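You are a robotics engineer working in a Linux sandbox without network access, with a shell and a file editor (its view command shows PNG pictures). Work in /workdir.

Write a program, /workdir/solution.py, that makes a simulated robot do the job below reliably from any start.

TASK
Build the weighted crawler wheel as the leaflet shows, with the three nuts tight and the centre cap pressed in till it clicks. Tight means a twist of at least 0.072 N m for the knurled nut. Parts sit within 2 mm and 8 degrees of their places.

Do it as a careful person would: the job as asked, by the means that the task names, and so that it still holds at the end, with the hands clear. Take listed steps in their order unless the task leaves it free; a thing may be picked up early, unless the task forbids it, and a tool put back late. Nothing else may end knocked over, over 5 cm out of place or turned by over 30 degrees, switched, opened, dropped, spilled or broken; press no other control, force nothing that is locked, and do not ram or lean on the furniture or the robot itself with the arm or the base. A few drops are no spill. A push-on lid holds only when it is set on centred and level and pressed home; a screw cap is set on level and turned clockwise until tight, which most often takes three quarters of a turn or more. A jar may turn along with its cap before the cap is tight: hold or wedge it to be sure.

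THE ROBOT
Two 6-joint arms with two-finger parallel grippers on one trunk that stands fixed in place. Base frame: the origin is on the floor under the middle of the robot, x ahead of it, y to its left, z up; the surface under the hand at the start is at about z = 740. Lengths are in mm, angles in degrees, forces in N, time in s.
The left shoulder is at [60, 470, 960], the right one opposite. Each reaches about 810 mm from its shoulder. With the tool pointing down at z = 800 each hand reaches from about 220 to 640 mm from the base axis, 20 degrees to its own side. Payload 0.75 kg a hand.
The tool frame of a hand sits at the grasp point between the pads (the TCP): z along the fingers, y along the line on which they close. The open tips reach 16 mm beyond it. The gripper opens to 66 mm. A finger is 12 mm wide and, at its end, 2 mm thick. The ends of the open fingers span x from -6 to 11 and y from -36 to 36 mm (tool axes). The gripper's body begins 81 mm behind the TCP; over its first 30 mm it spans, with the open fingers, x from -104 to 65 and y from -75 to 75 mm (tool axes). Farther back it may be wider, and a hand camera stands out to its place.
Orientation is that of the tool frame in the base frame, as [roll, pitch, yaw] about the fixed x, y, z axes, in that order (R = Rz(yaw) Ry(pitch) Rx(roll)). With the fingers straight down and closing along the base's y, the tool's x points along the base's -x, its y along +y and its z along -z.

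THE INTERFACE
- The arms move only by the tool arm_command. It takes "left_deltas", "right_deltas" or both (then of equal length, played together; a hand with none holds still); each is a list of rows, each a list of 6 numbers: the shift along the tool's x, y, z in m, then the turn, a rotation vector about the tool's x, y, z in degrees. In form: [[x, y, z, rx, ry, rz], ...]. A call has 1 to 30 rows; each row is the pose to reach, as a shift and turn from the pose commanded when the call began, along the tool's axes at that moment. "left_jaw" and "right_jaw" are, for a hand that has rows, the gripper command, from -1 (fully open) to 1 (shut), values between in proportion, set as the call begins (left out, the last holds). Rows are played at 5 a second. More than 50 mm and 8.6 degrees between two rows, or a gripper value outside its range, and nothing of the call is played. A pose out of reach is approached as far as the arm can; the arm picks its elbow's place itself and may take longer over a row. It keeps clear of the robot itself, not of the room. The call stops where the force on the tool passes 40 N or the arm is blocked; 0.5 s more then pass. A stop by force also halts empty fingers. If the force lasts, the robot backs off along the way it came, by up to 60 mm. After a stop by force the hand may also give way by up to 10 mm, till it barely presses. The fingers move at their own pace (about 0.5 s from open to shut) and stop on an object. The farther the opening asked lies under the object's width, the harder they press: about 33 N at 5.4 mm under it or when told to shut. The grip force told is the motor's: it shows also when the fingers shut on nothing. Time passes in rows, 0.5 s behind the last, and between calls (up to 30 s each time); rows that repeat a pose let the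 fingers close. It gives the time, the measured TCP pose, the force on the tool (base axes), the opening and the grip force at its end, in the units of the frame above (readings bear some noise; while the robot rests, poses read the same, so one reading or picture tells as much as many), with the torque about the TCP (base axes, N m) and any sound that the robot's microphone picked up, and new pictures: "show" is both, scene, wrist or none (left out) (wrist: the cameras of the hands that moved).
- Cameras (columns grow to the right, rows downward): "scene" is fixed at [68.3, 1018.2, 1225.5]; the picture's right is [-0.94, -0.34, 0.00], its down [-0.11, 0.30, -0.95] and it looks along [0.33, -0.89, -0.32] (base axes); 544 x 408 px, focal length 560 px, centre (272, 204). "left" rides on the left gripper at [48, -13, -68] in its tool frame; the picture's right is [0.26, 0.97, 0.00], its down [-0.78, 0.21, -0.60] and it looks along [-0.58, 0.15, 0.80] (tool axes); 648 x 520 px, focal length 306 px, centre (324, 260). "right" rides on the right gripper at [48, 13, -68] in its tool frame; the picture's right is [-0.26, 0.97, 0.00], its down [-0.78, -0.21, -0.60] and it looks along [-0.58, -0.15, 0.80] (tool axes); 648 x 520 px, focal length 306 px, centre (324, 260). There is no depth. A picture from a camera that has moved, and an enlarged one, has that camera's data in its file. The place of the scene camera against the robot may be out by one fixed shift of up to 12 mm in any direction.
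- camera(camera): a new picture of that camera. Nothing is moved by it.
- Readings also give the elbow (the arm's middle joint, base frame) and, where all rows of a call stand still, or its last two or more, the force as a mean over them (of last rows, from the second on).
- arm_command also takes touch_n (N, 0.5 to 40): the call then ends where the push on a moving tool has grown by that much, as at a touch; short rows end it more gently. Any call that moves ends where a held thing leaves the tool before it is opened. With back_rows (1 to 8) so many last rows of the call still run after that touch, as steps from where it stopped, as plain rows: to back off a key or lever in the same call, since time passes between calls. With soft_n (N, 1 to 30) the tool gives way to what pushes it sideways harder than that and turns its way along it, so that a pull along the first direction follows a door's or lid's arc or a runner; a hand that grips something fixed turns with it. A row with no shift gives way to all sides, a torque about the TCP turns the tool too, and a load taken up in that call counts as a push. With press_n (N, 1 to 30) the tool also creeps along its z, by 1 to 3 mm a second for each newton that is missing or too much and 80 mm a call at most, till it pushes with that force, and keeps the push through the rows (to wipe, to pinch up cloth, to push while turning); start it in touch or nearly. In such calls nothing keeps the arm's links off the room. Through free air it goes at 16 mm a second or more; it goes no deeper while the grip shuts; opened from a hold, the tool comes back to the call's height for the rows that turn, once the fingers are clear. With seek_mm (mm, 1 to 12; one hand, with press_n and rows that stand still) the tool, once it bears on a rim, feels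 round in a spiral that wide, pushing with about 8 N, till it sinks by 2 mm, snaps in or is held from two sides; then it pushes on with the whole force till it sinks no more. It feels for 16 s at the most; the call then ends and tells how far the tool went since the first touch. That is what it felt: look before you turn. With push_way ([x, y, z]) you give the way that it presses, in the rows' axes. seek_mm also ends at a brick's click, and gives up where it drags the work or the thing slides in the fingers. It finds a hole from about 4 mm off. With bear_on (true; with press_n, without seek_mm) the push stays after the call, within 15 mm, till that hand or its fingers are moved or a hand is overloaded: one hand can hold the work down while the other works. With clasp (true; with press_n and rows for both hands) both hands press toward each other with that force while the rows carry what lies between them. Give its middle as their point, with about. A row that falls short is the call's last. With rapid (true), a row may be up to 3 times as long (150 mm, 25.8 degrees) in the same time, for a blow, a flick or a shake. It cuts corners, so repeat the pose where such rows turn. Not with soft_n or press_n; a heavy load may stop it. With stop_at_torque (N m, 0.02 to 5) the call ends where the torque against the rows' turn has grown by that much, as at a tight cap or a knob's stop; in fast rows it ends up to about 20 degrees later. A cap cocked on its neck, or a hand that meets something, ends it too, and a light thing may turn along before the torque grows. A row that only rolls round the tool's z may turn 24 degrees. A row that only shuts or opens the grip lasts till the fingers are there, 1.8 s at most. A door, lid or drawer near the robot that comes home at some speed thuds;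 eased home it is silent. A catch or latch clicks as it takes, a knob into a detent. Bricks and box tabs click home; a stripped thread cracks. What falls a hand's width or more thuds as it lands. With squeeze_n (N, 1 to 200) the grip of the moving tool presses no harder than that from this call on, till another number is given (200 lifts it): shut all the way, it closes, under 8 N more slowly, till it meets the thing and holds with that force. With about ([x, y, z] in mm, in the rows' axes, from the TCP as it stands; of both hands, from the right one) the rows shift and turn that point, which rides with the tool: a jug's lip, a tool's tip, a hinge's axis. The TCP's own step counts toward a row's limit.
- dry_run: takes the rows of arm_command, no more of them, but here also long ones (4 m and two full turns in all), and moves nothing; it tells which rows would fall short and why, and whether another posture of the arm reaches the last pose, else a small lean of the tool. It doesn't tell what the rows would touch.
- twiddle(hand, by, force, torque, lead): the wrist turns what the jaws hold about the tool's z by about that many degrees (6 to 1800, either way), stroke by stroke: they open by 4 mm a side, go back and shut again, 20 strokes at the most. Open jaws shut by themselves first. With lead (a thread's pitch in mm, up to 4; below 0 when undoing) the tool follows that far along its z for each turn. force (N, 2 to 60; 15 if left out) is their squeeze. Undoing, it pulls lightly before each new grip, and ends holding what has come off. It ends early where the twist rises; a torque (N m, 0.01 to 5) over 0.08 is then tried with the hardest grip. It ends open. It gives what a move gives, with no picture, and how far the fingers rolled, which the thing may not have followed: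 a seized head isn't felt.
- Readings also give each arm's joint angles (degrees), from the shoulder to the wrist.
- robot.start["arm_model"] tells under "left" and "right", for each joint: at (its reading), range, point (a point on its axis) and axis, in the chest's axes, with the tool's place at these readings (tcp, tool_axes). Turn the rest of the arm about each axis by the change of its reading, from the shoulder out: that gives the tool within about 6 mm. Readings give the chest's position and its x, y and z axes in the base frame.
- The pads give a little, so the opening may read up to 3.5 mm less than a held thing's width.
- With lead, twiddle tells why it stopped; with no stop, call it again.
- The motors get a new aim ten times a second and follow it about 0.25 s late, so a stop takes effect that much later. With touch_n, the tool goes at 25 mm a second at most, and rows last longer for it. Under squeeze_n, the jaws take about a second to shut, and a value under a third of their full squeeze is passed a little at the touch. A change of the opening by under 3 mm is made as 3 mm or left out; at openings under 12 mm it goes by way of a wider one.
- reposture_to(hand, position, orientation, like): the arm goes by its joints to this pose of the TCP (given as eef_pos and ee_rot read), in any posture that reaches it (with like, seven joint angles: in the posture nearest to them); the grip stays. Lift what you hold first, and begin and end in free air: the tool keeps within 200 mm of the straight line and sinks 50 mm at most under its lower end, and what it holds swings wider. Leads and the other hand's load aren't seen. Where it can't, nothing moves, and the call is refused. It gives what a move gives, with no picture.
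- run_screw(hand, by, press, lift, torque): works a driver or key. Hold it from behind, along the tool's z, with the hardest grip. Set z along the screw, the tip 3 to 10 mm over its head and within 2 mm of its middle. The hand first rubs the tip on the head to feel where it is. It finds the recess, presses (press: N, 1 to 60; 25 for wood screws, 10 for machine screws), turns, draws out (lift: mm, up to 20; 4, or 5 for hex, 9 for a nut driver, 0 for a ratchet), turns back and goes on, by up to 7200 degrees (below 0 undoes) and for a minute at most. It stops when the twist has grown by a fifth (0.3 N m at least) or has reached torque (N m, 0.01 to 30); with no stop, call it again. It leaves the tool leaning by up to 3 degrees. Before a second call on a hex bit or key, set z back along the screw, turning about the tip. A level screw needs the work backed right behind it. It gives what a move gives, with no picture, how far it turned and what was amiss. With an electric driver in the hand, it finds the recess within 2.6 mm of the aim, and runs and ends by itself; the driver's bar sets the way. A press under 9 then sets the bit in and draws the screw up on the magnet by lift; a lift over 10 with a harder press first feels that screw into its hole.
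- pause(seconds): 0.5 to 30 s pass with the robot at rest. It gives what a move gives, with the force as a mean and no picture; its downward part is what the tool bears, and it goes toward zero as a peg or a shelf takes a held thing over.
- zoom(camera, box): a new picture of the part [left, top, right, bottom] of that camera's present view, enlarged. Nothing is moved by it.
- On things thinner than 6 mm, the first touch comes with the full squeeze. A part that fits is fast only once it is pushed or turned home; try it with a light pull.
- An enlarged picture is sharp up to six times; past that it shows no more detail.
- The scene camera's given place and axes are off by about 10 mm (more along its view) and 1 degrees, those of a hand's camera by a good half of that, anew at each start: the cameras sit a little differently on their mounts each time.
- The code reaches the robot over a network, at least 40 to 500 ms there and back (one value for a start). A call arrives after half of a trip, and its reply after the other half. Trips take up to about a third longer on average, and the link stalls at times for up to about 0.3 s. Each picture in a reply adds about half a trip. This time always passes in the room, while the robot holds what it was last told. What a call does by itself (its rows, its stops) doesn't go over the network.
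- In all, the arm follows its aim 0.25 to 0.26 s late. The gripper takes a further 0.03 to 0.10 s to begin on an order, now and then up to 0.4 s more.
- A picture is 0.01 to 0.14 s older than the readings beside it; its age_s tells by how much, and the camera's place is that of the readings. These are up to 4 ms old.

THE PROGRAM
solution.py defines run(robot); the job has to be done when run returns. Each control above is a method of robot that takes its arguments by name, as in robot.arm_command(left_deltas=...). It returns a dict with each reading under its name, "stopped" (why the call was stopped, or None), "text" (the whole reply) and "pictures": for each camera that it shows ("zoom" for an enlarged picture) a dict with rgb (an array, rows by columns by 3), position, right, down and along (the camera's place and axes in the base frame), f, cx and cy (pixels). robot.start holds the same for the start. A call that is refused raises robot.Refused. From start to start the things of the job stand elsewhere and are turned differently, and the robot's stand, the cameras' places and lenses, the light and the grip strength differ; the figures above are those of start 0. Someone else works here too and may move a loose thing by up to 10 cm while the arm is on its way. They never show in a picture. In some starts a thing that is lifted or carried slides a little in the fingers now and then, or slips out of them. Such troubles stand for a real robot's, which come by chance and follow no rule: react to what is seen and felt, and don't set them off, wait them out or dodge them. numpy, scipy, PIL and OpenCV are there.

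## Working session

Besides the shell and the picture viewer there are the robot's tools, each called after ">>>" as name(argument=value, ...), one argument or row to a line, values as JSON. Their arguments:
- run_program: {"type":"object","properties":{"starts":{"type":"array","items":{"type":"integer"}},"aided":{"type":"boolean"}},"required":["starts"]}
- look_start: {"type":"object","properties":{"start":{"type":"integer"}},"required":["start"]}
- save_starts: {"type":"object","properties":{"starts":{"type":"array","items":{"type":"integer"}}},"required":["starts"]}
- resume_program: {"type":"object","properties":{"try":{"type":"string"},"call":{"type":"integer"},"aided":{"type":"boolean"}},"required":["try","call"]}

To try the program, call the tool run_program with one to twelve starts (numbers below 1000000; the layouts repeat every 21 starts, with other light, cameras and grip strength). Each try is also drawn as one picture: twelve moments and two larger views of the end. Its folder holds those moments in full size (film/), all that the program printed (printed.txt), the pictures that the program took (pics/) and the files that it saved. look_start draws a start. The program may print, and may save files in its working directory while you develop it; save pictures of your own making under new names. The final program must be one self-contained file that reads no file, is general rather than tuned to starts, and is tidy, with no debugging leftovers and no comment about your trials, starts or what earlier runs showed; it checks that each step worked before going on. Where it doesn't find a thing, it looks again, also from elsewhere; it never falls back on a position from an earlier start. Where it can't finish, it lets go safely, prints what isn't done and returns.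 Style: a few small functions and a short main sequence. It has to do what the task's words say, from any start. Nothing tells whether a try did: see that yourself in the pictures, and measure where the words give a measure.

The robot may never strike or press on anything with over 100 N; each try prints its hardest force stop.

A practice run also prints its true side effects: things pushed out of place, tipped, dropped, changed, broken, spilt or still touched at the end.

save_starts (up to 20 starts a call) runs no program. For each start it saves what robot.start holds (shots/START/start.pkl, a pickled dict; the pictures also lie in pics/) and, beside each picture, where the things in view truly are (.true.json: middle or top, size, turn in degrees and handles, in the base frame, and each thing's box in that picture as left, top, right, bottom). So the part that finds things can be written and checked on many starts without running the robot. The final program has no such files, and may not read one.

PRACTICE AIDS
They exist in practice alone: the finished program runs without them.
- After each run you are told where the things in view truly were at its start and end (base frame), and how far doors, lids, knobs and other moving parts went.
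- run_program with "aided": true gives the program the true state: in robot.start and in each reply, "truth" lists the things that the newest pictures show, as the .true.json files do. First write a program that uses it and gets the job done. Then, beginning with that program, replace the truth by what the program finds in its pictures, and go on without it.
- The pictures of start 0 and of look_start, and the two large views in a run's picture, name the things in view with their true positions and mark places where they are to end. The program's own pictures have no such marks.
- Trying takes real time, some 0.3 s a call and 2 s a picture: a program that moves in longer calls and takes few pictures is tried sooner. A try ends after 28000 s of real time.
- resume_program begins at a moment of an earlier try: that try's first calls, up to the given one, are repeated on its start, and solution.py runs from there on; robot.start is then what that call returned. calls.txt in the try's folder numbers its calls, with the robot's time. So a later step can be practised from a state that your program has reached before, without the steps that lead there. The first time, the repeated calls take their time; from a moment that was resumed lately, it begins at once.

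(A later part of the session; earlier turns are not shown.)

```bash
cd /workdir; cat src/f_handle.py; cat src/d_cell.py
```

```text
# ---------------------------------------------------------------- picking up and putting down

def intrusion(heights, tools, opening, margin):
    """How deep the hand would dip into the things on the bench, if they were wider by the margin."""
    skin = hand_skin(opening)
    points = carry(tools, skin)
    needed = np.where(skin[:, 2] < -45, lookup(grown(heights, margin + 10), points) + 5,
                      lookup(grown(heights, margin), points))
    return (needed + .4 - points[..., 2]).max(-1, initial=0)


def gape(kind, width):
    """The opening at which the fingers go round a part where it has that width."""
    return min(66, width + (9 if kind.small else 14))


def strain(q):
    """A cost for joints near their limits or far from an easy posture."""
    return 3 * np.maximum(0, 5 - slack(q)) + .03 * abs(q[..., 5]) + .05 * abs(q[..., 3])


def open_spots(heights, arm, radius):
    """Points of the bare table, away from the site and at an easy reach, with room for a part."""
    x, y = grid(range(260, 520, 12), range(-468, 469, 12))
    spots = np.c_[x, y, 0 * x + TABLE]
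    unease = abs(norm((spots - SHOULDER[arm.side])[:, :2], axis=1) - 450)
    for margin in (25, 8):
        free = ((lookup(grown(heights, radius + margin), spots) < TABLE + 1) & (unease < 140) & (abs(y) < 490 - radius)
                & (norm((spots - SITE)[:, :2], axis=1) > 85 + margin + radius))
        if free.any():
            break
    return spots[free][np.argsort(unease[free])[:200]]


def choose_grip(cell, part, whim, inertia=.03):
    """The best arm and the number of the best grip for a part as it rests.

    `whim` stirs the choice, and `inertia` is the cost of moving the joints."""
    kind, options = part.kind, []
    skin = carry(part.pose, part.shape.skin)
    floor = skin[:, 2].min()
    heights = cell.relief(without=part)
    cramped = {arm: len(open_spots(heights, arm, part.shape.radius)) < 5 for arm in cell.arms}
    heights = heights - max(0, lookup(cell.ground, skin).min() - floor)
    heights = np.where(heights > floor + 3.5, heights, floor).astype(np.float32)
    poses = [part.pose] + [kind.turned_over(part.pose)] * (kind.reversible and kind.small)
    for arm, pose, width in product(cell.arms, poses, set(kind.spans)):
        tools = pose @ kind.grips
        q = arm.joints(tools)
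        fit = np.flatnonzero((kind.spans == width) & (tools[:, 2, 2] < -.55) & (abs(tools[:, 2, 1]) < .3)
                             & (slack(q) > 0) & (slack(arm.joints(up(45) @ tools)) > 0))
        cost = (kind.costs[fit] + strain(q[fit]) + 40 * abs(tools[fit, 2, 1]) + inertia * norm(q[fit] - arm.q, axis=1)
                + 150 * intrusion(heights, tools[fit], gape(kind, width), 2)
                + 3 * intrusion(heights, tools[fit], gape(kind, width), 6)
                + 8 * np.sin(np.radians(q[fit, 5] + 137 * whim)) * bool(whim) + 50 * cramped[arm])
        options += [(cost[k], arm, fit[k], pose, width) for k in np.argsort(cost)[:1] if cost[k] < 700]
    if not options:
        cell.lose(part)
        raise Trouble(f'the {kind.name} cannot be reached where it lies')
    cost, arm, number, part.pose, part.width = min(options, key=lambda option: option[0])
    dbg('grip for', kind.name, arm.side, cost, 'direct', kind.direct[number], 'tilt', lean(part.pose @ kind.grips[number] @ ry(180)), arm.joints(part.pose @ kind.grips[number]))
    return arm, number


def hover(cell, part):
    """Bring a hand over a part and measure it from there; gives the arm and the number of the grip to use."""
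    misses = 0
    arm, number = choose_grip(cell, part, cell.setbacks)
    for look in range(6):
        travel(cell, arm, part.pose @ part.kind.grips[number], opening=max(gape(part.kind, part.width), 44))
        seen, looker = observe(arm, part), arm
        misses += not seen
        if misses > 1:
            break
        arm, number = choose_grip(cell, part, cell.setbacks + misses, .03 + .1 * look * seen)
        change = inv(arm.pose) @ part.pose @ part.kind.grips[number]
        if seen and arm is looker and lean(change) < 11 and norm(rotvec(change)) < 35:
            return arm, number
        if seen and arm is looker and look > 2:
            travel(cell, arm, part.pose @ part.kind.grips[number])
            return arm, number
    cell.lose(part)
    raise Trouble(f'the {part.kind.name} is not where it was')


def check_grip(arm):
    """Measure how the part sits in the fingers; tells whether it was seen there."""
    holds(arm)
    part = arm.load
    view = snap(arm, origin(arm.pose @ part.grip @ shift(part.shape.middle)), frame_width(part.shape))
    view.tool, view.camera, view.load = np.eye(4), arm.mount, None
    swung = nudge(np.outer((0, -8, 8), (0, 0, 0, 0, 1, 0)), TIP) @ part.grip
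    doubt = np.array([5, .4 if part.kind.small else 3, 3, 1.5, 15, 2 if part.kind.small else 10])
    grip, score = max((refine([(view, part.shape)], T, doubt, prior=part.grip)
                       for T in [part.grip] + candidates(view, part.shape, swung, 6)), key=lambda fit: fit[1])
    dbg('   grip', score, arm.opening, origin(grip), origin(grip) - origin(part.grip), rotvec(grip @ inv(part.grip))); show(view, [(part.shape, grip)])
    if score > .35:
        part.grip = grip
    return score > .35


def gripping(arm, width):
    return -5 < arm.opening - width < 3


def holds(arm):
    if not gripping(arm, arm.load.width):
        raise Trouble(f'the {arm.load.kind.name} is not in the fingers')


def pick(cell, part):
    """Take a loose part; gives the arm and whether its grip will do for fitting the part."""
    arm, number = hover(cell, part)
    tool = part.pose @ part.kind.grips[number]
    arm.line(raised(cell, arm, tool), up(14) @ tool, opening=gape(part.kind, part.width))
    descend(arm, tool)
    arm.jaws(0, rows=4)
    part.grip = inv(arm.pose) @ part.pose
    part.grip[1, 3] -= origin(inv(arm.pose) @ tool)[1]
    arm.load, arm.snapped = part, False
    dbg('   shut', arm.opening)
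    holds(arm)
    arm.line(up(5) @ arm.pose, up(12) @ arm.pose, raised(cell, arm, up(13) @ arm.pose))
    holds(arm)
    return arm, part.kind.direct[number]


def let_go(cell, arm, gap):
    """Open the fingers by that much more than the part's width, and rise."""
    part, arm.load = arm.load, None
    part.pose = arm.pose @ part.grip
    arm.jaws(min(66, part.width + gap), squeeze_n=200)
    dbg('   opened', arm.opening)
    arm.line(up(5) @ arm.pose, up(12) @ arm.pose, raised(cell, arm, up(30) @ arm.pose))


def grip_yaw(part):
    """The turn about the part's axis at which the fingers hold it."""
    tool = inv(part.grip)
    return heading(tool[:, 1]) - 90 if abs(tool[2, 1]) < .7 else heading(-tool[:, 2])


def choose_place(cell, arm, spots=None):
    """Where to put the held part: upright if the grip allows, else lying so that a slanted grip can stand it up next,
    else back where it came from."""
    part, heights = arm.load, cell.relief(without=arm.load)
    spots = open_spots(heights, arm, part.shape.radius) if spots is None else spots
    number, yaw, spin = grid(range(len(spots)), ALL_ROUND, (0, 180)).reshape(3, -1)
    places = shift(spots[number.astype(int)]) @ rz(yaw)
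    lying = up(part.kind.width / 2) @ ry(-90) @ shift(-part.shape.middle)
    for rest in (np.eye(4), ry(5), lying)[:1 + 2 * part.kind.small]:
        poses = places @ rest @ rz(spin - grip_yaw(part))
        tools = [poses @ inv(part.grip)]
        if rest is lying:
            tools.append(places @ up(5) @ ry(135) @ shift(-TIP))
        cost = .1 * norm(arm.joints(tools[0]) - arm.q, axis=1) + sum(strain(arm.joints(T)) for T in tools)
        if part.kind is BARRELS:  # a stud that points away from the robot would leave no good hold for its nut
            cost += 3 * abs(heading(poses[:, :, 0]) % 120 - 67)
        least = np.min([slack(arm.joints(up(height) @ T)) for T in tools for height in (0, 60)], 0)
        fit = np.flatnonzero(least > 1 + 5 * (rest is lying))
        fit = fit[np.argsort(cost[fit])[:600]]
        fit = fit[sum(intrusion(heights, up(1.5) @ T[fit], gape(part.kind, part.width), 6) for T in tools) == 0]
        if len(fit):
            return poses[fit[0]]
    return part.pose


def put_down(cell, arm, spots=None):
    part, pose = arm.load, choose_place(cell, arm, spots)
    dbg('put', origin(pose), lean(pose), arm.joints(pose @ inv(part.grip)))
    travel(cell, arm, pose @ inv(part.grip))
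    check_grip(arm)
    arm.line(*up(np.array([14, 8, 4, 2, 0, -2])) @ pose @ inv(part.grip))
    dbg('   down', origin(arm.pose @ part.grip) - origin(pose))
    let_go(cell, arm, 7)
    part.pose = rested(part.kind, part.pose)


def fetch(cell, kind):
    """Get a part into a hand in a grip that will do for fitting it, by way of the table if need be."""
    part = find(cell, kind)
    for _ in range(5):
        arm, direct = pick(cell, part)
        if direct:
            return arm
        put_down(cell, arm)
    raise Trouble(f'the {kind.name} could not be got into a good grip')


def free_hand(cell, arm):
    """Put down what a hand still holds, or look below it for what it has lost."""
    if arm.load and gripping(arm, arm.load.width):
        put_down(cell, arm)
    elif arm.load:
        look_below(cell, arm)


def look_below(cell, arm):
    """Look for a part that has slipped out of the fingers."""
    part, arm.load = arm.load, None
    below = fallen(cell, part.shape, carry(arm.pose @ part.grip, [part.shape.middle]), without=part)[0]
    part.pose = shift(below - part.shape.middle)
    rise(cell, arm)
    arm.line(up(40) @ arm.pose, opening=66)
    if part is not cell.barrel and (not observe(arm, part, 35) or cell.has_twin(part)):
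        cell.lose(part)


# ---------------------------------------------------------------- the kinds of parts and the bench

ALL_ROUND = np.arange(0, 360, 15)


class Kind:
    """A kind of part: how it looks, how it may be held, and where it goes on the barrel.

    `area` bounds the patch of its colour in a picture of the bench. `width` is what the fingers span and `hold` the
    place on the part that they aim at. `repeat` is the turn after which it looks the same (0 if round). It meets the
    wheel at the height `entry`, is led in by `depth` and ends at `rest`. `shows` is the wheel's look from then on."""

    def __init__(self, name, shape, colour, area, width, hold, yaws=ALL_ROUND, repeat=0, reversible=False, slant=0,
                 places=((0, 0, 0),), entry=0.0, depth=0, rest=0.0, shows=None):
        self.name, self.shape, self.colour, self.area, self.width = name, shape, colour, area, width
        self.repeat, self.reversible, self.small = repeat, reversible, bool(shape.radius < 10)
        self.places, self.shows = np.array(places, float), shows
        self.entry, self.depth, self.rest = entry, depth, rest
        yaw, pitch, bite = grid(yaws, range(-180, 180, 5) if self.small else range(-50, 51, 5), (1.5, 3, 4.5))
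        aims = np.where(abs(pitch[:, None]) > 100, shape.middle, (0, *hold))
        self.grips = rz(yaw) @ shift(aims) @ ry(180 - pitch) @ up(bite) @ shift(-TIP)
        self.direct = abs(pitch) <= slant
        skin = hand_skin(width)
        stands = (carry(self.grips, skin)[..., 2] > np.where(skin[:, 2] < -45, 7, .5)).all(1)
        self.costs = (100 * ~self.direct + 150 * ~stands + 250 * (abs(pitch) > 135) + .2 * abs(pitch) - 8 * bite
                      + 30 * (yaw % 60 > 0) * (repeat == 60))
        self.spans = np.full(len(self.grips), width)
        if self.small:
            self.add_end_grips()

    def add_end_grips(self):
        """Grips from end to end, which serve to bring a part nearer that lies crosswise far out."""
        roll, spin, bite = grid(range(0, 360, 5), (-90, 90), (1.5, 3, 4.5))
        grips = shift(self.shape.middle) @ rz(roll) @ ry(90) @ rz(spin) @ up(bite) @ shift(-TIP)
        self.grips, self.costs = np.r_[self.grips, grips], np.r_[self.costs, 310 - 8 * bite]
        self.direct, self.spans = np.r_[self.direct, bite < 0], np.r_[self.spans, 0 * bite + self.shape.height]

    def turned_over(self, T):
        return T @ up(self.shape.height) @ rx(180)


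BARRELS = Kind('barrel', BARREL, 'dark', (1700, 6500), 54.5, (0, 17), repeat=120, slant=50)
HUBS = Kind('hex hub', HUB, 'blue', (80, 800), 12.5, (0, 23), yaws=range(0, 360, 30), repeat=60, reversible=True,
            entry=DECK, depth=7, rest=4)
SLUGS = Kind('brass slug', SLUG, 'brass', (60, 900), 11, (0, 27), reversible=True, places=BORES,
             entry=DECK, depth=10, rest=3.5)
FACES = Kind('spoked face', FACE, 'grey', (1200, 4500), 54.6, (0, 9.5), repeat=120,
             entry=STUD_TIP, depth=25, rest=DECK, shows=FACED)
TYRES = Kind('tyre', TYRE, 'dark', (6500, 28000), 32, (44.4, 31), entry=38, depth=21, rest=1)
RINGS = Kind('bead ring', RING, 'red', (1100, 4500), 12.2, (24.8, 5.3), repeat=120, reversible=True,
             yaws=np.add.outer((0, 120, 240), (-60, -45, -30, -15, 0)).ravel(),
             entry=STUD_TIP, depth=8, rest=FACE_TOP, shows=RINGED)
NUTS = Kind('knurled nut', NUT, 'steel', (90, 600), 13, (0, 7.5), places=STUDS, entry=STUD_TIP, rest=49.6)
CAPS = Kind('centre cap', CAP, 'red', (110, 800), 15.8, (0, 20), entry=FACE_TOP, rest=FACE_TOP - 6)
BY_SIZE = TYRES, RINGS, FACES, CAPS, HUBS, SLUGS, NUTS

CORNER, PITCH, CELLS = np.array([150, -660]), 2, (350, 660)


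def cells(points):
    """The squares of the bench's map under these points."""
    return np.clip(np.round((points[..., :2] - CORNER) / PITCH), 0, np.subtract(CELLS, 1)).astype(np.int32)


def lookup(layer, points):
    return layer[tuple(np.moveaxis(cells(points), -1, 0))]


def grown(layer, margin):
    size = 2 * int(margin / PITCH) + 1
    return cv2.dilate(layer, cv2.getStructuringElement(cv2.MORPH_ELLIPSE, (size, size)))


def footprint(points):
    """The squares of the map within the outline of the points."""
    return cv2.fillConvexPoly(np.zeros(CELLS, np.uint8), cv2.convexHull(cells(points)[:, ::-1].copy()), 1)


class Part:
    """A part where it was last seen; while it is held, `grip` is its pose in the tool's frame
    and `width` what the fingers span."""

    def __init__(self, kind, pose):
        self.kind, self.shape, self.pose, self.grip, self.score = kind, kind.shape, pose, None, 0.0
        self.width = kind.width

    @property
    def middle(self):
        return origin(self.pose @ shift(self.shape.middle))


class Cell:
    """All that is known: the arms, the bench's heights, the loose parts and the wheel as far as it is built."""

    def __init__(self, robot):
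        self.arms = [Arm(robot, side) for side in SHOULDER]
        for arm in self.arms:
            arm.pair = self.arms
        self.ground = np.full(CELLS, TABLE, np.float32)
        self.ground[:(STAND_FRONT - CORNER[0]) // PITCH] = STAND_TOP
        self.barrel, self.loose, self.fitted, self.missed, self.wanted = None, [], [], [], None
        self.sightings, self.places, self.setbacks = [], [], 0

    def things(self, without=None):
        """The shapes and poses of the loose parts, the barrel and all that is on it."""
        things = [(part.shape, part.pose) for part in self.loose if part is not without]
        if self.barrel not in (None, without):
            things += [(BARREL, self.barrel.pose)] + [(kind.shape, self.barrel.pose @ T) for kind, T in self.fitted]
        return things

    def guide(self, shape=None):
        """A shape in the barrel's frame, or else the wheel as it shows now, hidden where the fitted parts hide it."""
        nuts = [crown(NUT, T) for kind, T in self.fitted if kind is NUTS and not shape]
        shape = shape or [BARREL, *(kind.shows for kind, _ in self.fitted if kind.shows)][-1]
        cores = [core + np.r_[origin(T)[:2], 0, 0, T[2, 3], T[2, 3]]
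                 for kind, T in self.fitted for core in kind.shape.cores]
        return Shape([shape.fixed, *nuts], shape.tubes, shape.cores + cores)

    def has_twin(self, part):
        """Tells whether a like part is already known to be in this part's place."""
        middles = [origin(T @ shift(shape.middle)) for shape, T in self.things(without=part) if shape is part.shape]
        return any(norm((middle - part.middle)[:2]) < 2 * part.shape.radius + 6 for middle in middles)

    def lose(self, part):
        """Give up a part's place, and note that the part has to be looked for."""
        self.loose, self.wanted = [other for other in self.loose if other is not part], part.kind
        self.missed.append(part)

    def misses(self, part):
        """How often a like part has been missed in this part's place, as a drawing of one would be each time."""
        return sum(other.kind is part.kind and norm(other.middle - part.middle) < 25 for other in self.missed)

    def relief(self, without=None):
        """The heights of the bench with everything on it."""
        heights = self.ground.copy()
        for shape, T in self.things(without):
            for points in shape.pieces:
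                heights = np.maximum(heights, footprint(carry(T, points)) * np.float32(carry(T, points)[:, 2].max()))
        return heights


# ---------------------------------------------------------------- moving about and learning the arms' errors

def headroom(cell, arm, T):
    """How far the hand at T, with what it holds, is above the cruising height and the leaflet."""
    points = hand_skin(arm.opening)
    if arm.load:
        points = np.vstack([points, carry(arm.load.grip, arm.load.shape.skin)])
    points = carry(T, points)
    return (points[..., 2] - np.maximum(CRUISE, lookup(cell.ground, points) + 20)).min(-1)


def raised(cell, arm, T):
    return up(np.maximum(0, -headroom(cell, arm, T))) @ T


def rise(cell, arm, **options):
    if headroom(cell, arm, arm.pose) < -6:
        arm.line(raised(cell, arm, arm.pose), speed=15, **options)


def swing(cell, arm, T, **options):
    """Go over to T, or above it, at the cruising height or higher."""
    rise(cell, arm)
    if arm.unsure:
        arm.posture(np.clip(arm.q, LOWEST, HIGHEST))
    goal = arm.joints(raised(cell, arm, T))
    count = 1 + int((abs(goal - arm.q) / (4, 4, 6, 7, 7, 7)).max())
    way = arm.joints(raised(cell, arm, arm.true(np.linspace(arm.q, goal, count + 1)[1:])))
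    arm.follow(np.clip(way, LOWEST - 3, HIGHEST + 2), **options)


def stance(arm, bearing, reach, tilt=0, z=950):
    """A pose in front of the shoulder; the bearing counts toward the middle of the bench."""
    shoulder = SHOULDER[arm.side]
    return pointing(arm.side, shoulder * (1, 1, 0) + polar(reach, -np.sign(shoulder[1]) * bearing, z), tilt)


def park(cell, arm):
    if not arm.parked:
        swing(cell, arm, stance(arm, 14, 290))
    arm.parked = True


def travel(cell, arm, T, **options):
    """Swing over to T once the other arm is out of the way."""
    park(cell, cell.arms[arm is cell.arms[0]])
    arm.parked = False
    swing(cell, arm, T, **options)


def descend(arm, T):
    """Go down the last bit to T, and again if the readings show too much of a miss."""
    lead = np.zeros(3)
    for heights in ((8, 3, 0), (5, 5, 2, 0), (5, 5, 2, 0), (5, 5, 2, 0)):
        arm.line(*up(np.array(heights)) @ shift(lead) @ T)
        miss = origin(arm.pose @ shift(TIP)) - origin(T @ shift(TIP))
        dbg('      descend', miss)
        if norm(miss) < 1.7:
            return
        lead -= np.clip(miss, -3, 3) / 2


def viewpoints(cell, arm, point, distances, count):
    """Reachable poses that point the hand at a point, as unlike each other as may be."""
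    tilt, sway, spin, distance = grid(range(-10, 50, 10), (-25, -12, 0, 12, 25), range(-120, 121, 30), distances)
    poses = pointing(arm.side, point, tilt, sway, spin) @ up(-distance)
    slant = lean(poses @ ry(160))
    poses = poses[(slack(arm.joints(poses)) > 1) & (headroom(cell, arm, poses) > 0) & (slant < 42)]
    if not len(poses):
        return []
    spread = arm.joints(poses) * (3, 3, 1.5, 1, 1, .4)
    chosen = [np.argmin(norm(spread - spread.mean(0), axis=1))]
    while len(chosen) < count:
        chosen.append(np.argmax(norm(spread[:, None] - spread[chosen], axis=2).min(1)))
    return [poses[k] for k in chosen[:1] + sorted(chosen[1:], key=lambda k: spread[k, 5])]


def calibrate(cell):
    """Fit both arms' joint errors, and each place of the barrel, to all sightings of the barrel."""
    doubt = np.tile([2.] * 6 + [.7] * 6, 2)

    def misfit(x):
        out = [x[:24] / doubt]
        for arm, error in zip(cell.arms, x[:24].reshape(2, 12)):
            mine = [s[1:] for s in cell.sightings if s[0] == arm.side]
            if mine:
                place, q, seen = map(np.array, zip(*mine))
                at = x[24:].reshape(-1, 3)[place]
                deck = shift(at * (1, 1, 0)) @ up(TABLE + DECK) @ rz(at[:, 2])
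                expected = inv(arm.true(q, error) @ arm.mount) @ deck
                off, far = origin(expected) - origin(seen), norm(origin(seen), axis=1, keepdims=True)
                off -= .6 * origin(seen) * (off * origin(seen)).sum(1, keepdims=True) / far**2
                twist = (rotvec(inv(expected) @ seen) + 60) % 120 - 60
                out += [(off / (.002 * far)).ravel(), (twist / (.001 * far)).ravel()]
        return np.concatenate(out)

    x = least_squares(misfit, np.r_[cell.arms[0].error, cell.arms[1].error, np.ravel(cell.places)], loss='soft_l1',
                      f_scale=2, max_nfev=40).x
    cell.arms[0].error, cell.arms[1].error, cell.places = x[:12], x[12:24], list(x[24:].reshape(-1, 3))
    cell.barrel.pose = shift((*x[-3:-1], TABLE)) @ rz(x[-1])
    dbg('   rms', misfit(x)[24:].std(), cell.places[-1])


def study_barrel(cell, arm, distances, count):
    """Look at the barrel from several sides and learn the arm's errors from that."""
    good, deck = 0, origin(cell.barrel.pose @ up(DECK))
    for T in viewpoints(cell, arm, deck, distances, count):
        travel(cell, arm, shift(origin(cell.barrel.pose @ up(DECK)) - deck) @ T, opening=66)
        first = not any(s[0] == arm.side for s in cell.sightings)
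        for width, reach, turns in ((95, 25, [0]), (190, 60, range(0, 120, 8)), (300, 110, range(0, 120, 8)))[first:]:
            view = snap(arm, origin(cell.barrel.pose @ up(DECK)), width)
            seen, score = locate(view, cell.guide(), cell.barrel.pose @ rz(np.array(turns)), reach)
            dbg('barrel', arm.side, width, score, origin(seen), lean(seen))
            if score > .5:
                place = np.r_[origin(seen)[:2], heading(seen[:, 0])]
                if not cell.places or not first and norm(place - cell.places[-1]) > 20:
                    cell.places.append(place)
                cell.sightings.append((arm.side, len(cell.places) - 1, view.q, inv(view.camera) @ seen @ up(DECK)))
                calibrate(cell)
                good += 1
                break
    if good < 3:
        raise Trouble(f'the {arm.side} camera does not see the barrel well')
```

```bash
cd /workdir; cat src/a_core.py; cat dv2.py; cat faults.py; cat mk.sh
```

```text
"""Builds the weighted crawler wheel with two soft arms and their hand cameras.

Lengths are in mm and angles in degrees. A pose is a 4 x 4 matrix; most helpers also take stacks of them.
"""
from contextlib import suppress
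from copy import copy
from itertools import chain, islice, product

import cv2
import numpy as np
from numpy.lib.stride_tricks import sliding_window_view
from numpy.linalg import inv, norm
from scipy.optimize import least_squares
from scipy.spatial import ConvexHull
from scipy.spatial.transform import Rotation

TABLE = 740.0
BOARD = 747.0
CRUISE = 803.0
BENCH_MIDDLE = np.array([530, 0, TABLE])
SITE = np.array([335, 0, TABLE])  # where the wheel is built
STAND_FRONT, STAND_TOP = 200, 835.0
BACK, LEAFLET_SLOPE = 620, 1.15  # paper beyond x = BACK is the leaflet on its easel


class Trouble(Exception):
    """A step did not work out."""


FAULTS = Trouble, ValueError, IndexError, cv2.error  # a picture that shows nothing of use ends in one of the last three


# ---------------------------------------------------------------- geometry

def shift(v):
    v = np.asarray(v, float)
    T = np.tile(np.eye(4), v.shape[:-1] + (1, 1))
    T[..., :3, 3] = v
    return T


def up(height):
    return shift(np.multiply.outer(height, (0, 0, 1)))


def turn(v):
    """The pose of a rotation vector."""
    v = np.asarray(v, float)
    T = shift(0 * v)
    T[..., :3, :3] = Rotation.from_rotvec(v.reshape(-1, 3), degrees=True).as_matrix().reshape(v.shape + (3,))
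    return T


def rx(angle):
    return turn(np.multiply.outer(angle, (1, 0, 0)))


def ry(angle):
    return turn(np.multiply.outer(angle, (0, 1, 0)))


def rz(angle):
    return turn(np.multiply.outer(angle, (0, 0, 1)))


def rotvec(T):
    return Rotation.from_matrix(T[..., :3, :3]).as_rotvec(degrees=True)


def origin(T):
    return T[..., :3, 3]


def carry(T, points):
    return np.asarray(points, float) @ np.swapaxes(T[..., :3, :3], -1, -2) + origin(T)[..., None, :]


def nudge(step, about):
    """A shift by step[:3] and a turn by step[3:] round the point `about`."""
    return shift(about + step[..., :3]) @ turn(step[..., 3:]) @ shift(-about)


def heading(v):
    return np.degrees(np.arctan2(v[..., 1], v[..., 0]))


def lean(T):
    """The angle between the pose's z axis and the vertical."""
    return np.degrees(np.arccos(np.clip(T[..., 2, 2], -1, 1)))


def polar(radius, angle, z=0.0):
    a = np.radians(angle)
    return np.stack(np.broadcast_arrays(radius * np.cos(a), radius * np.sin(a), z), -1)


def grid(*axes):
    """Every combination of the values, as one array for each axis."""
    return np.array(list(product(*axes)), float).T


# ---------------------------------------------------------------- the arms

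SHOULDER = {'left': np.array([60., 470, 960]), 'right': np.array([60., -470, 960])}
UPPER_ARM, FOREARM, HAND = (59.55, 0, 300), 300, 199.7
LOWEST = np.array([-170, -60, 37, -140, 12, -168])
HIGHEST = np.array([170, 66.5, 160, 140, 120, 168])
STIFFNESS = np.array([250, 265, 250, 140, 150, 20])  # N m a radian


def forward(side, q):
    a = np.moveaxis(q, -1, 0)
    return (shift(SHOULDER[side]) @ rz(a[0]) @ ry(a[1]) @ shift(UPPER_ARM) @ ry(a[2]) @ up(FOREARM)
            @ rz(a[3]) @ ry(a[4]) @ rz(a[5]) @ up(HAND))


def inverse(side, T):
    """The joint angles for a tool pose; out of reach, the elbow comes out straight."""
    wrist = origin(T) - HAND * T[..., :3, 2] - SHOULDER[side]
    out, high, upper = norm(wrist[..., :2], axis=-1), wrist[..., 2], norm(UPPER_ARM)
    far = np.hypot(out, high)
    elbow = np.arctan2(out, high) - np.arccos(np.clip((upper**2 + far**2 - FOREARM**2) / (2 * upper * far), -1, 1))
    fore = np.degrees(np.arctan2(out - upper * np.sin(elbow), high - upper * np.cos(elbow)))
    shoulder = np.degrees(elbow - np.arctan2(UPPER_ARM[0], UPPER_ARM[2]))
    W = ry(-fore) @ rz(-heading(wrist)) @ T
    return np.stack([heading(wrist), shoulder, fore - shoulder, heading(W[..., :2, 2]), lean(W),
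                     heading(W[..., 2, :2] * (-1, 1))], -1)


def slack(q):
    """How far the joints keep from their limits, and the wrist from the robot's body; bad below zero."""
    upper, fore = np.radians(q[..., 1]), np.radians(q[..., 1] + q[..., 2])
    out = UPPER_ARM[0] * np.cos(upper) + UPPER_ARM[2] * np.sin(upper) + FOREARM * np.sin(fore)
    return np.minimum(np.minimum(q - LOWEST, HIGHEST - q).min(-1), (out - 250) / 4)


def sag(q):
    """How far gravity pulls each joint past its command."""
    a = np.radians(np.moveaxis(q, -1, 0))
    sin, cos = np.sin(a), np.cos(a)
    fore_sin, fore_cos = np.sin(a[1] + a[2]), np.cos(a[1] + a[2])
    tool = fore_sin * cos[4] + fore_cos * cos[3] * sin[4]
    return np.stack([0 * tool, .88 * (sin[1] + .2 * cos[1]) + .53 * fore_sin + .21 * tool, .56 * fore_sin,
                     -.41 * fore_sin * sin[3] * sin[4],
                     .37 * (fore_sin * cos[3] * cos[4] + fore_cos * sin[4]), 0 * tool], -1)


def friction(q):
    """How far each joint trails its command when it moves."""
    return (.03, .14, .18, .14, .2, .13) + abs(sag(q)) * (0, .6, .45, 0, .3, 0)


def pointing(side, point, tilt=0.0, sway=0.0, spin=0.0):
    """The tool at a point, pointing down but for a tilt away from the shoulder and a sway sideways."""
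    point = np.asarray(point, float)
    return shift(point) @ rz(heading(point - SHOULDER[side])) @ ry(180 - np.asarray(tilt)) @ rx(sway) @ rz(spin)


def camera_pose(picture):
    T = shift(picture['position'])
    u, _, v = np.linalg.svd(np.array([picture['right'], picture['down'], picture['along']]).T)
    T[:3, :3] = u @ v
    return T


class Arm:
    """One arm: its readings, its last command, and what the cameras have taught about its errors."""

    def __init__(self, robot, side):
        self.robot, self.side = robot, side
        self.error, self.wood = np.zeros(12), np.zeros(3)
        self.note(robot.start)
        self.aim = self.q
        self.told_mount = self.mount = inv(forward(side, self.q)) @ camera_pose(robot.start['pictures'][side])
        self.load, self.parked, self.unsure, self.snapped, self.pair = None, True, True, False, [self]

    def note(self, reply):
        T = shift(reply[self.side + '_eef_pos'])
        T[:3, :3] = Rotation.from_euler('xyz', reply[self.side + '_ee_rot'], degrees=True).as_matrix()
        self.q, self.opening = inverse(self.side, T), reply[self.side + '_opening']
        return reply

    def true(self, q, error=None):
        """Where the tool really is at these joint readings."""
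        error = self.error if error is None else error
        return forward(self.side, q + error[:6] + error[6:] * sag(q))

    def joints(self, T):
        """The joint readings at which the tool really is at T."""
        q = inverse(self.side, T) - self.error[:6]
        return q - self.error[6:] * sag(q)

    @property
    def pose(self):
        return self.true(self.q)

    def call(self, control, aim, **options):
        """Move by one of the robot's controls. A stop sets the commands of both arms to about where they are."""
        try:
            reply = control(**options)
        except self.robot.Refused as refusal:
            raise Trouble(f'a move of the {self.side} arm was refused ({refusal})') from refusal
        self.aim, self.snapped = aim, self.snapped or 'snap' in reply['text']
        for arm in self.pair:
            arm.note(reply)
            if reply['stopped']:
                arm.aim, arm.unsure = arm.q - sag(arm.q) / 2, True
        return reply

    def posture(self, q):
        """Go by the joints to q, which also makes the command known again."""
        T = forward(self.side, q - sag(q))
        angles = Rotation.from_matrix(T[:3, :3]).as_euler('xyz', degrees=True)
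        self.unsure = bool(self.call(self.robot.reposture_to, q - sag(q), hand=self.side, position=origin(T).tolist(),
                                     orientation=angles.tolist())['stopped'])

    def play(self, aims, opening=None, **options):
        """Send joint commands as rows; gives the last reply."""
        if opening is not None:
            options[self.side + '_jaw'] = float(np.clip(1 - opening / 33, -1, 1))
        for first in range(0, len(aims), 30):
            batch = np.array(aims[first:first + 30])
            steps = inv(forward(self.side, self.aim)) @ forward(self.side, batch)
            options[self.side + '_deltas'] = np.c_[origin(steps) / 1000, rotvec(steps)].tolist()
            reply = self.call(self.robot.arm_command, batch[-1], **options)
            if reply['stopped'] and 'torque' not in reply['stopped'] or 'out of reach' in reply['text']:
                self.unsure = True
                raise Trouble(f"the {self.side} arm was stopped ({reply['stopped'] or 'out of reach'})")
        return reply

    def between(self, a, b):
        """Rows from one joint command to another, none of them too long."""
        step = inv(forward(self.side, a)) @ forward(self.side, b)
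        if norm(origin(step)) < 46 and norm(rotvec(step)) < 7.5:
            return [b]
        return self.between(a, (a + b) / 2) + self.between((a + b) / 2, b)

    def follow(self, way, rest=True, **options):
        """Run through joint readings, leading each joint by its sag and friction; `rest` drops the lead at the end."""
        way = np.vstack([self.q, way])
        aims = list(way[1:] - sag(way[1:]) + friction(way[1:]) * np.clip(np.diff(way, axis=0) / .03, -1, 1))
        aims = [self.aim] + aims + [aims[-1]] * 2 + [way[-1] - sag(way[-1])] * rest
        return self.play([row for a, b in zip(aims, aims[1:]) for row in self.between(a, b)], **options)

    def line(self, *poses, speed=12.0, **options):
        """Go straight from one true pose to the next, by `speed` mm a row."""
        way = [self.pose]
        for T in poses:
            here = way[-1]
            step = np.r_[origin(T) - origin(here), rotvec(T @ inv(here))]
            count = 1 + int(max(norm(step[:3]) / speed, norm(step[3:]) / 6))
            way += list(nudge(np.linspace(0, step, count + 1)[1:], origin(here)) @ here)
        return self.follow(self.joints(np.array(way[1:])), **options)

    def jaws(self, opening, rows=3, **options):
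        return self.play([self.aim] * rows, opening, **options)

    def bear(self, force, wait=0, **options):
        """After `wait` rows, push straight down with the fingertips, each joint bending by its share of the load."""
        tips = forward(self.side, self.q + np.vstack([np.zeros(6), .01 * np.eye(6)])) @ shift(TIP)
        torque = force * np.degrees(tips[0, 2, 3] - tips[1:, 2, 3]) / 10
        aim = self.q - sag(self.q) + np.degrees(torque / STIFFNESS) + friction(self.q) * np.clip(torque / .3, -1, 1)
        return self.play([self.aim] * wait + [*np.linspace(self.aim, aim, 4 + int(force / 2))[1:], aim], **options)

    def roll(self, to):
        """Turn the last joint alone."""
        angles = np.linspace(0, to - self.aim[5], 2 + int(abs(to - self.aim[5]) / 23.5))[1:]
        rows = {self.side + '_deltas': [[0, 0, 0, 0, 0, angle] for angle in angles]}
        self.call(self.robot.arm_command, np.r_[self.aim[:5], to], **rows)

    def wind(self, by, step, **options):
        """Turn about the middle of the pads, which waist and wrist keep in place; tells whether it was stopped."""
        def moved(aims):
            return origin((forward(self.side, aims) - forward(self.side, self.aim)) @ shift(TIP))[:, :2]

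        aims = self.aim + np.outer(np.arange(step, by, step), np.eye(6)[5])
        aims[:, (0, 4)] -= moved(aims) @ inv(moved(self.aim + np.eye(6)[[0, 4]]))
        return bool(self.play(aims, **options)['stopped'])
for f in('a_core','b_shapes','c_vision','d_cell','e_survey','f_handle','g_build','h_nuts','devdraw'): exec(open(f'src/{f}.py').read())
import pickle,glob,time
np.set_printoptions(precision=2,suppress=True,linewidth=200)
def dbg(*a): pass
def show(*a): pass
def nearest_truth(*a): pass
def unpack(d):
    v=View.__new__(View); v.__dict__.update(d); v.load=None; v.arm=type('A',(),dict(mount=d['mount'],side=d['side'])); return v
def load(s):
    d=pickle.load(open(glob.glob(f'runs/*_start{s}/data.pkl')[-1],'rb')); d['views']=[unpack(v) for v in d['views']]; return d
STARTS=[63,65,66,67,68,70,72,75,76,77,78,80]
NAMES={'brass slug':SLUGS,'hex hub':HUBS,'knurled nut':NUTS,'centre cap':CAPS,'spoked face':FACES,'bead ring':RINGS,'crawler tyre':TYRES,'wheel barrel':BARRELS}
import json
def shots(run):
    out=[]; f=open(f'runs/{run}/views.pkl','rb')
    while True:
        try: d=pickle.load(f)
        except EOFError: return out
        out.append(d)
def picture(run,n,name='zoom'):
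    return cv2.imread(glob.glob(f'runs/{run}/pics/%03d_{name}.png'%n)[0])[...,::-1].copy()
def picture_files(run):
    calls=[int(l.split()[0]) for l in open(f'runs/{run}/calls.txt') if l.split()[-1] in('zoom','camera')]
    files=sorted((f for f in glob.glob(f'runs/{run}/pics/*.png') if '/000_' not in f),key=lambda f:int(f.split('/')[-1].split('_')[0]))
    return dict(zip(calls[-len(files):],files))
def rgb_of(f): return cv2.imread(f)[...,::-1].copy()
def view_of(d,files):
    v=unpack(d); v.rgb=rgb_of(files[d['n']]); return v
def overview_of(d,files):
    n=max(k for k,f in files.items() if k<d['n'] and 'zoom' not in f and d['side'] in f); v=unpack(d); v.rgb=rgb_of(files[n]); j=json.load(open(files[n][:-3]+'json'))
    v.f=j['f']; v.centre=np.array([j['cx'],j['cy']])-.5; return v,n
import base64,zlib
KINDS={k:v for k,v in list(globals().items()) if isinstance(v,Kind)}
def restore(f):
    st=pickle.loads(zlib.decompress(base64.b64decode(open(glob.glob(f)[0]).read()))); c=Cell.__new__(Cell)
    def P(x):
        if x is None: return None
        p=Part(KINDS[x[0]],x[1]); p.grip=x[2]; p.score=x[3]; return p
    c.__dict__.update(st['rest']); c.missed=[]; c.wanted=None; c.ground=st['ground']; c.barrel=P(st['barrel']); c.loose=[P(x) for x in st['loose']]; c.fitted=[(KINDS[k],T) for k,T in st['fitted']]; c.arms=[]
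    for d in st['arms']:
        a=Arm.__new__(Arm); a.__dict__.update(d); a.load=None; c.arms.append(a); a.pair=c.arms
    return c

# ---- deliberate mishaps, to exercise the recoveries (development only)
import random
_F=dict(threads=0,fake=0,flip=True,drops=None,rng=None)
_start_thread,_sits,_observe,_put_down,_pick,_plan,_run=start_thread,sits,observe,put_down,pick,plan,run
for _k in (HUBS,SLUGS,NUTS,CAPS): _k.plain=_k.costs; _k.costs=_k.costs-400*(_k.spans!=_k.width)*1.
def start_thread(arm):
    _F['threads']+=1
    if _F['threads'] in (1,3):
        out=origin(arm.pose@arm.load.grip)-_F['cell'].barrel.middle; a=heading(out)+(_F['rng'].uniform(-70,70) if _F['threads']==1 else 0); r=4.5 if _F['threads']==1 else 9
        dbg('@@@@ nut released off the stud',r,a-heading(out)); arm.line(up(7)@arm.pose,shift(polar(r,a,7))@arm.pose); _F['fake']=_F['threads']==3
    else: _start_thread(arm)
def sits(cell,arm,kind,rest):
    if _F['fake']:
        _F['fake']=0; dbg('@@@@ false sits'); cell.fitted.append((kind,rest)); return True
    return _sits(cell,arm,kind,rest)
def observe(arm,part,reach=14,bar=.55):
    seen=_observe(arm,part,reach,bar)
    if seen and part.kind is NUTS and _F['flip'] and _F['threads']>=3 and bar==.55 and 45<lean(part.pose)<135:
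        part.pose=rested(NUTS,NUTS.turned_over(part.pose)); part.flipped=True; dbg('@@@@ belief flipped')
    return seen
def put_down(cell,arm,spots=None):
    part=arm.load; _put_down(cell,arm,spots)
    if part.kind.small and part.width!=part.kind.width: part.kind.costs=part.kind.plain; dbg('@@@@ end grip done')
    if getattr(part,'flipped',0) and lean(part.pose)<20: _F['flip']=False; part.flipped=False; dbg('@@@@ stood upside down')
def pick(cell,part):
    _F['cell']=cell
    if lean(part.pose)<45 and part.kind.small: keep,part.kind.costs=part.kind.costs,part.kind.plain
    else: keep=None
    try: r=_pick(cell,part)
    finally:
        if keep is not None: part.kind.costs=keep
    if part.kind in _F['drops'] and (r[1] or part.kind is BARRELS):
        _F['drops'].remove(part.kind); arm=r[0]; dbg('@@@@ dropped',part.kind.name)
        arm.jaws(min(66,part.width+3),rows=1); arm.jaws(0); holds(arm)
    return r
def tighten(cell,stud):
    arm=nearest_arm(cell,carry(cell.barrel.pose,[stud])[0])
    travel(cell,arm,over(cell,arm,stud,STUD_TIP+14,-125),opening=24); check_wheel(cell,arm)
    stroke(cell,arm,stud,-125,245,8.3)
    if not _F.get('again') and len([k for k,_ in cell.fitted if k is NUTS])==3: _F['again']=1; raise Trouble('@@@@ pretend')
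def plan():
    s=_plan(); return s[:6]+s[10:]
def run(robot):
    _F['rng']=random.Random(str(robot.start['left_eef_pos'])+str(robot.start['right_eef_pos'])); _F['drops']=_F['rng'].sample([BARRELS,HUBS,SLUGS,FACES,TYRES,RINGS,CAPS],3)
    _run(robot)
#!/bin/bash
# mk.sh STOP [checkpoint files]
cat src/[a-i]_*.py src/dev.py src/devdraw.py > solution.py; echo "STOP=$1" >> solution.py; shift
if [ -n "$1" ]; then echo "STATE='$(for f in "$@"; do cat $f; echo -n ' '; done)'" >> solution.py; fi
python -m py_compile solution.py && wc -l solution.py
```

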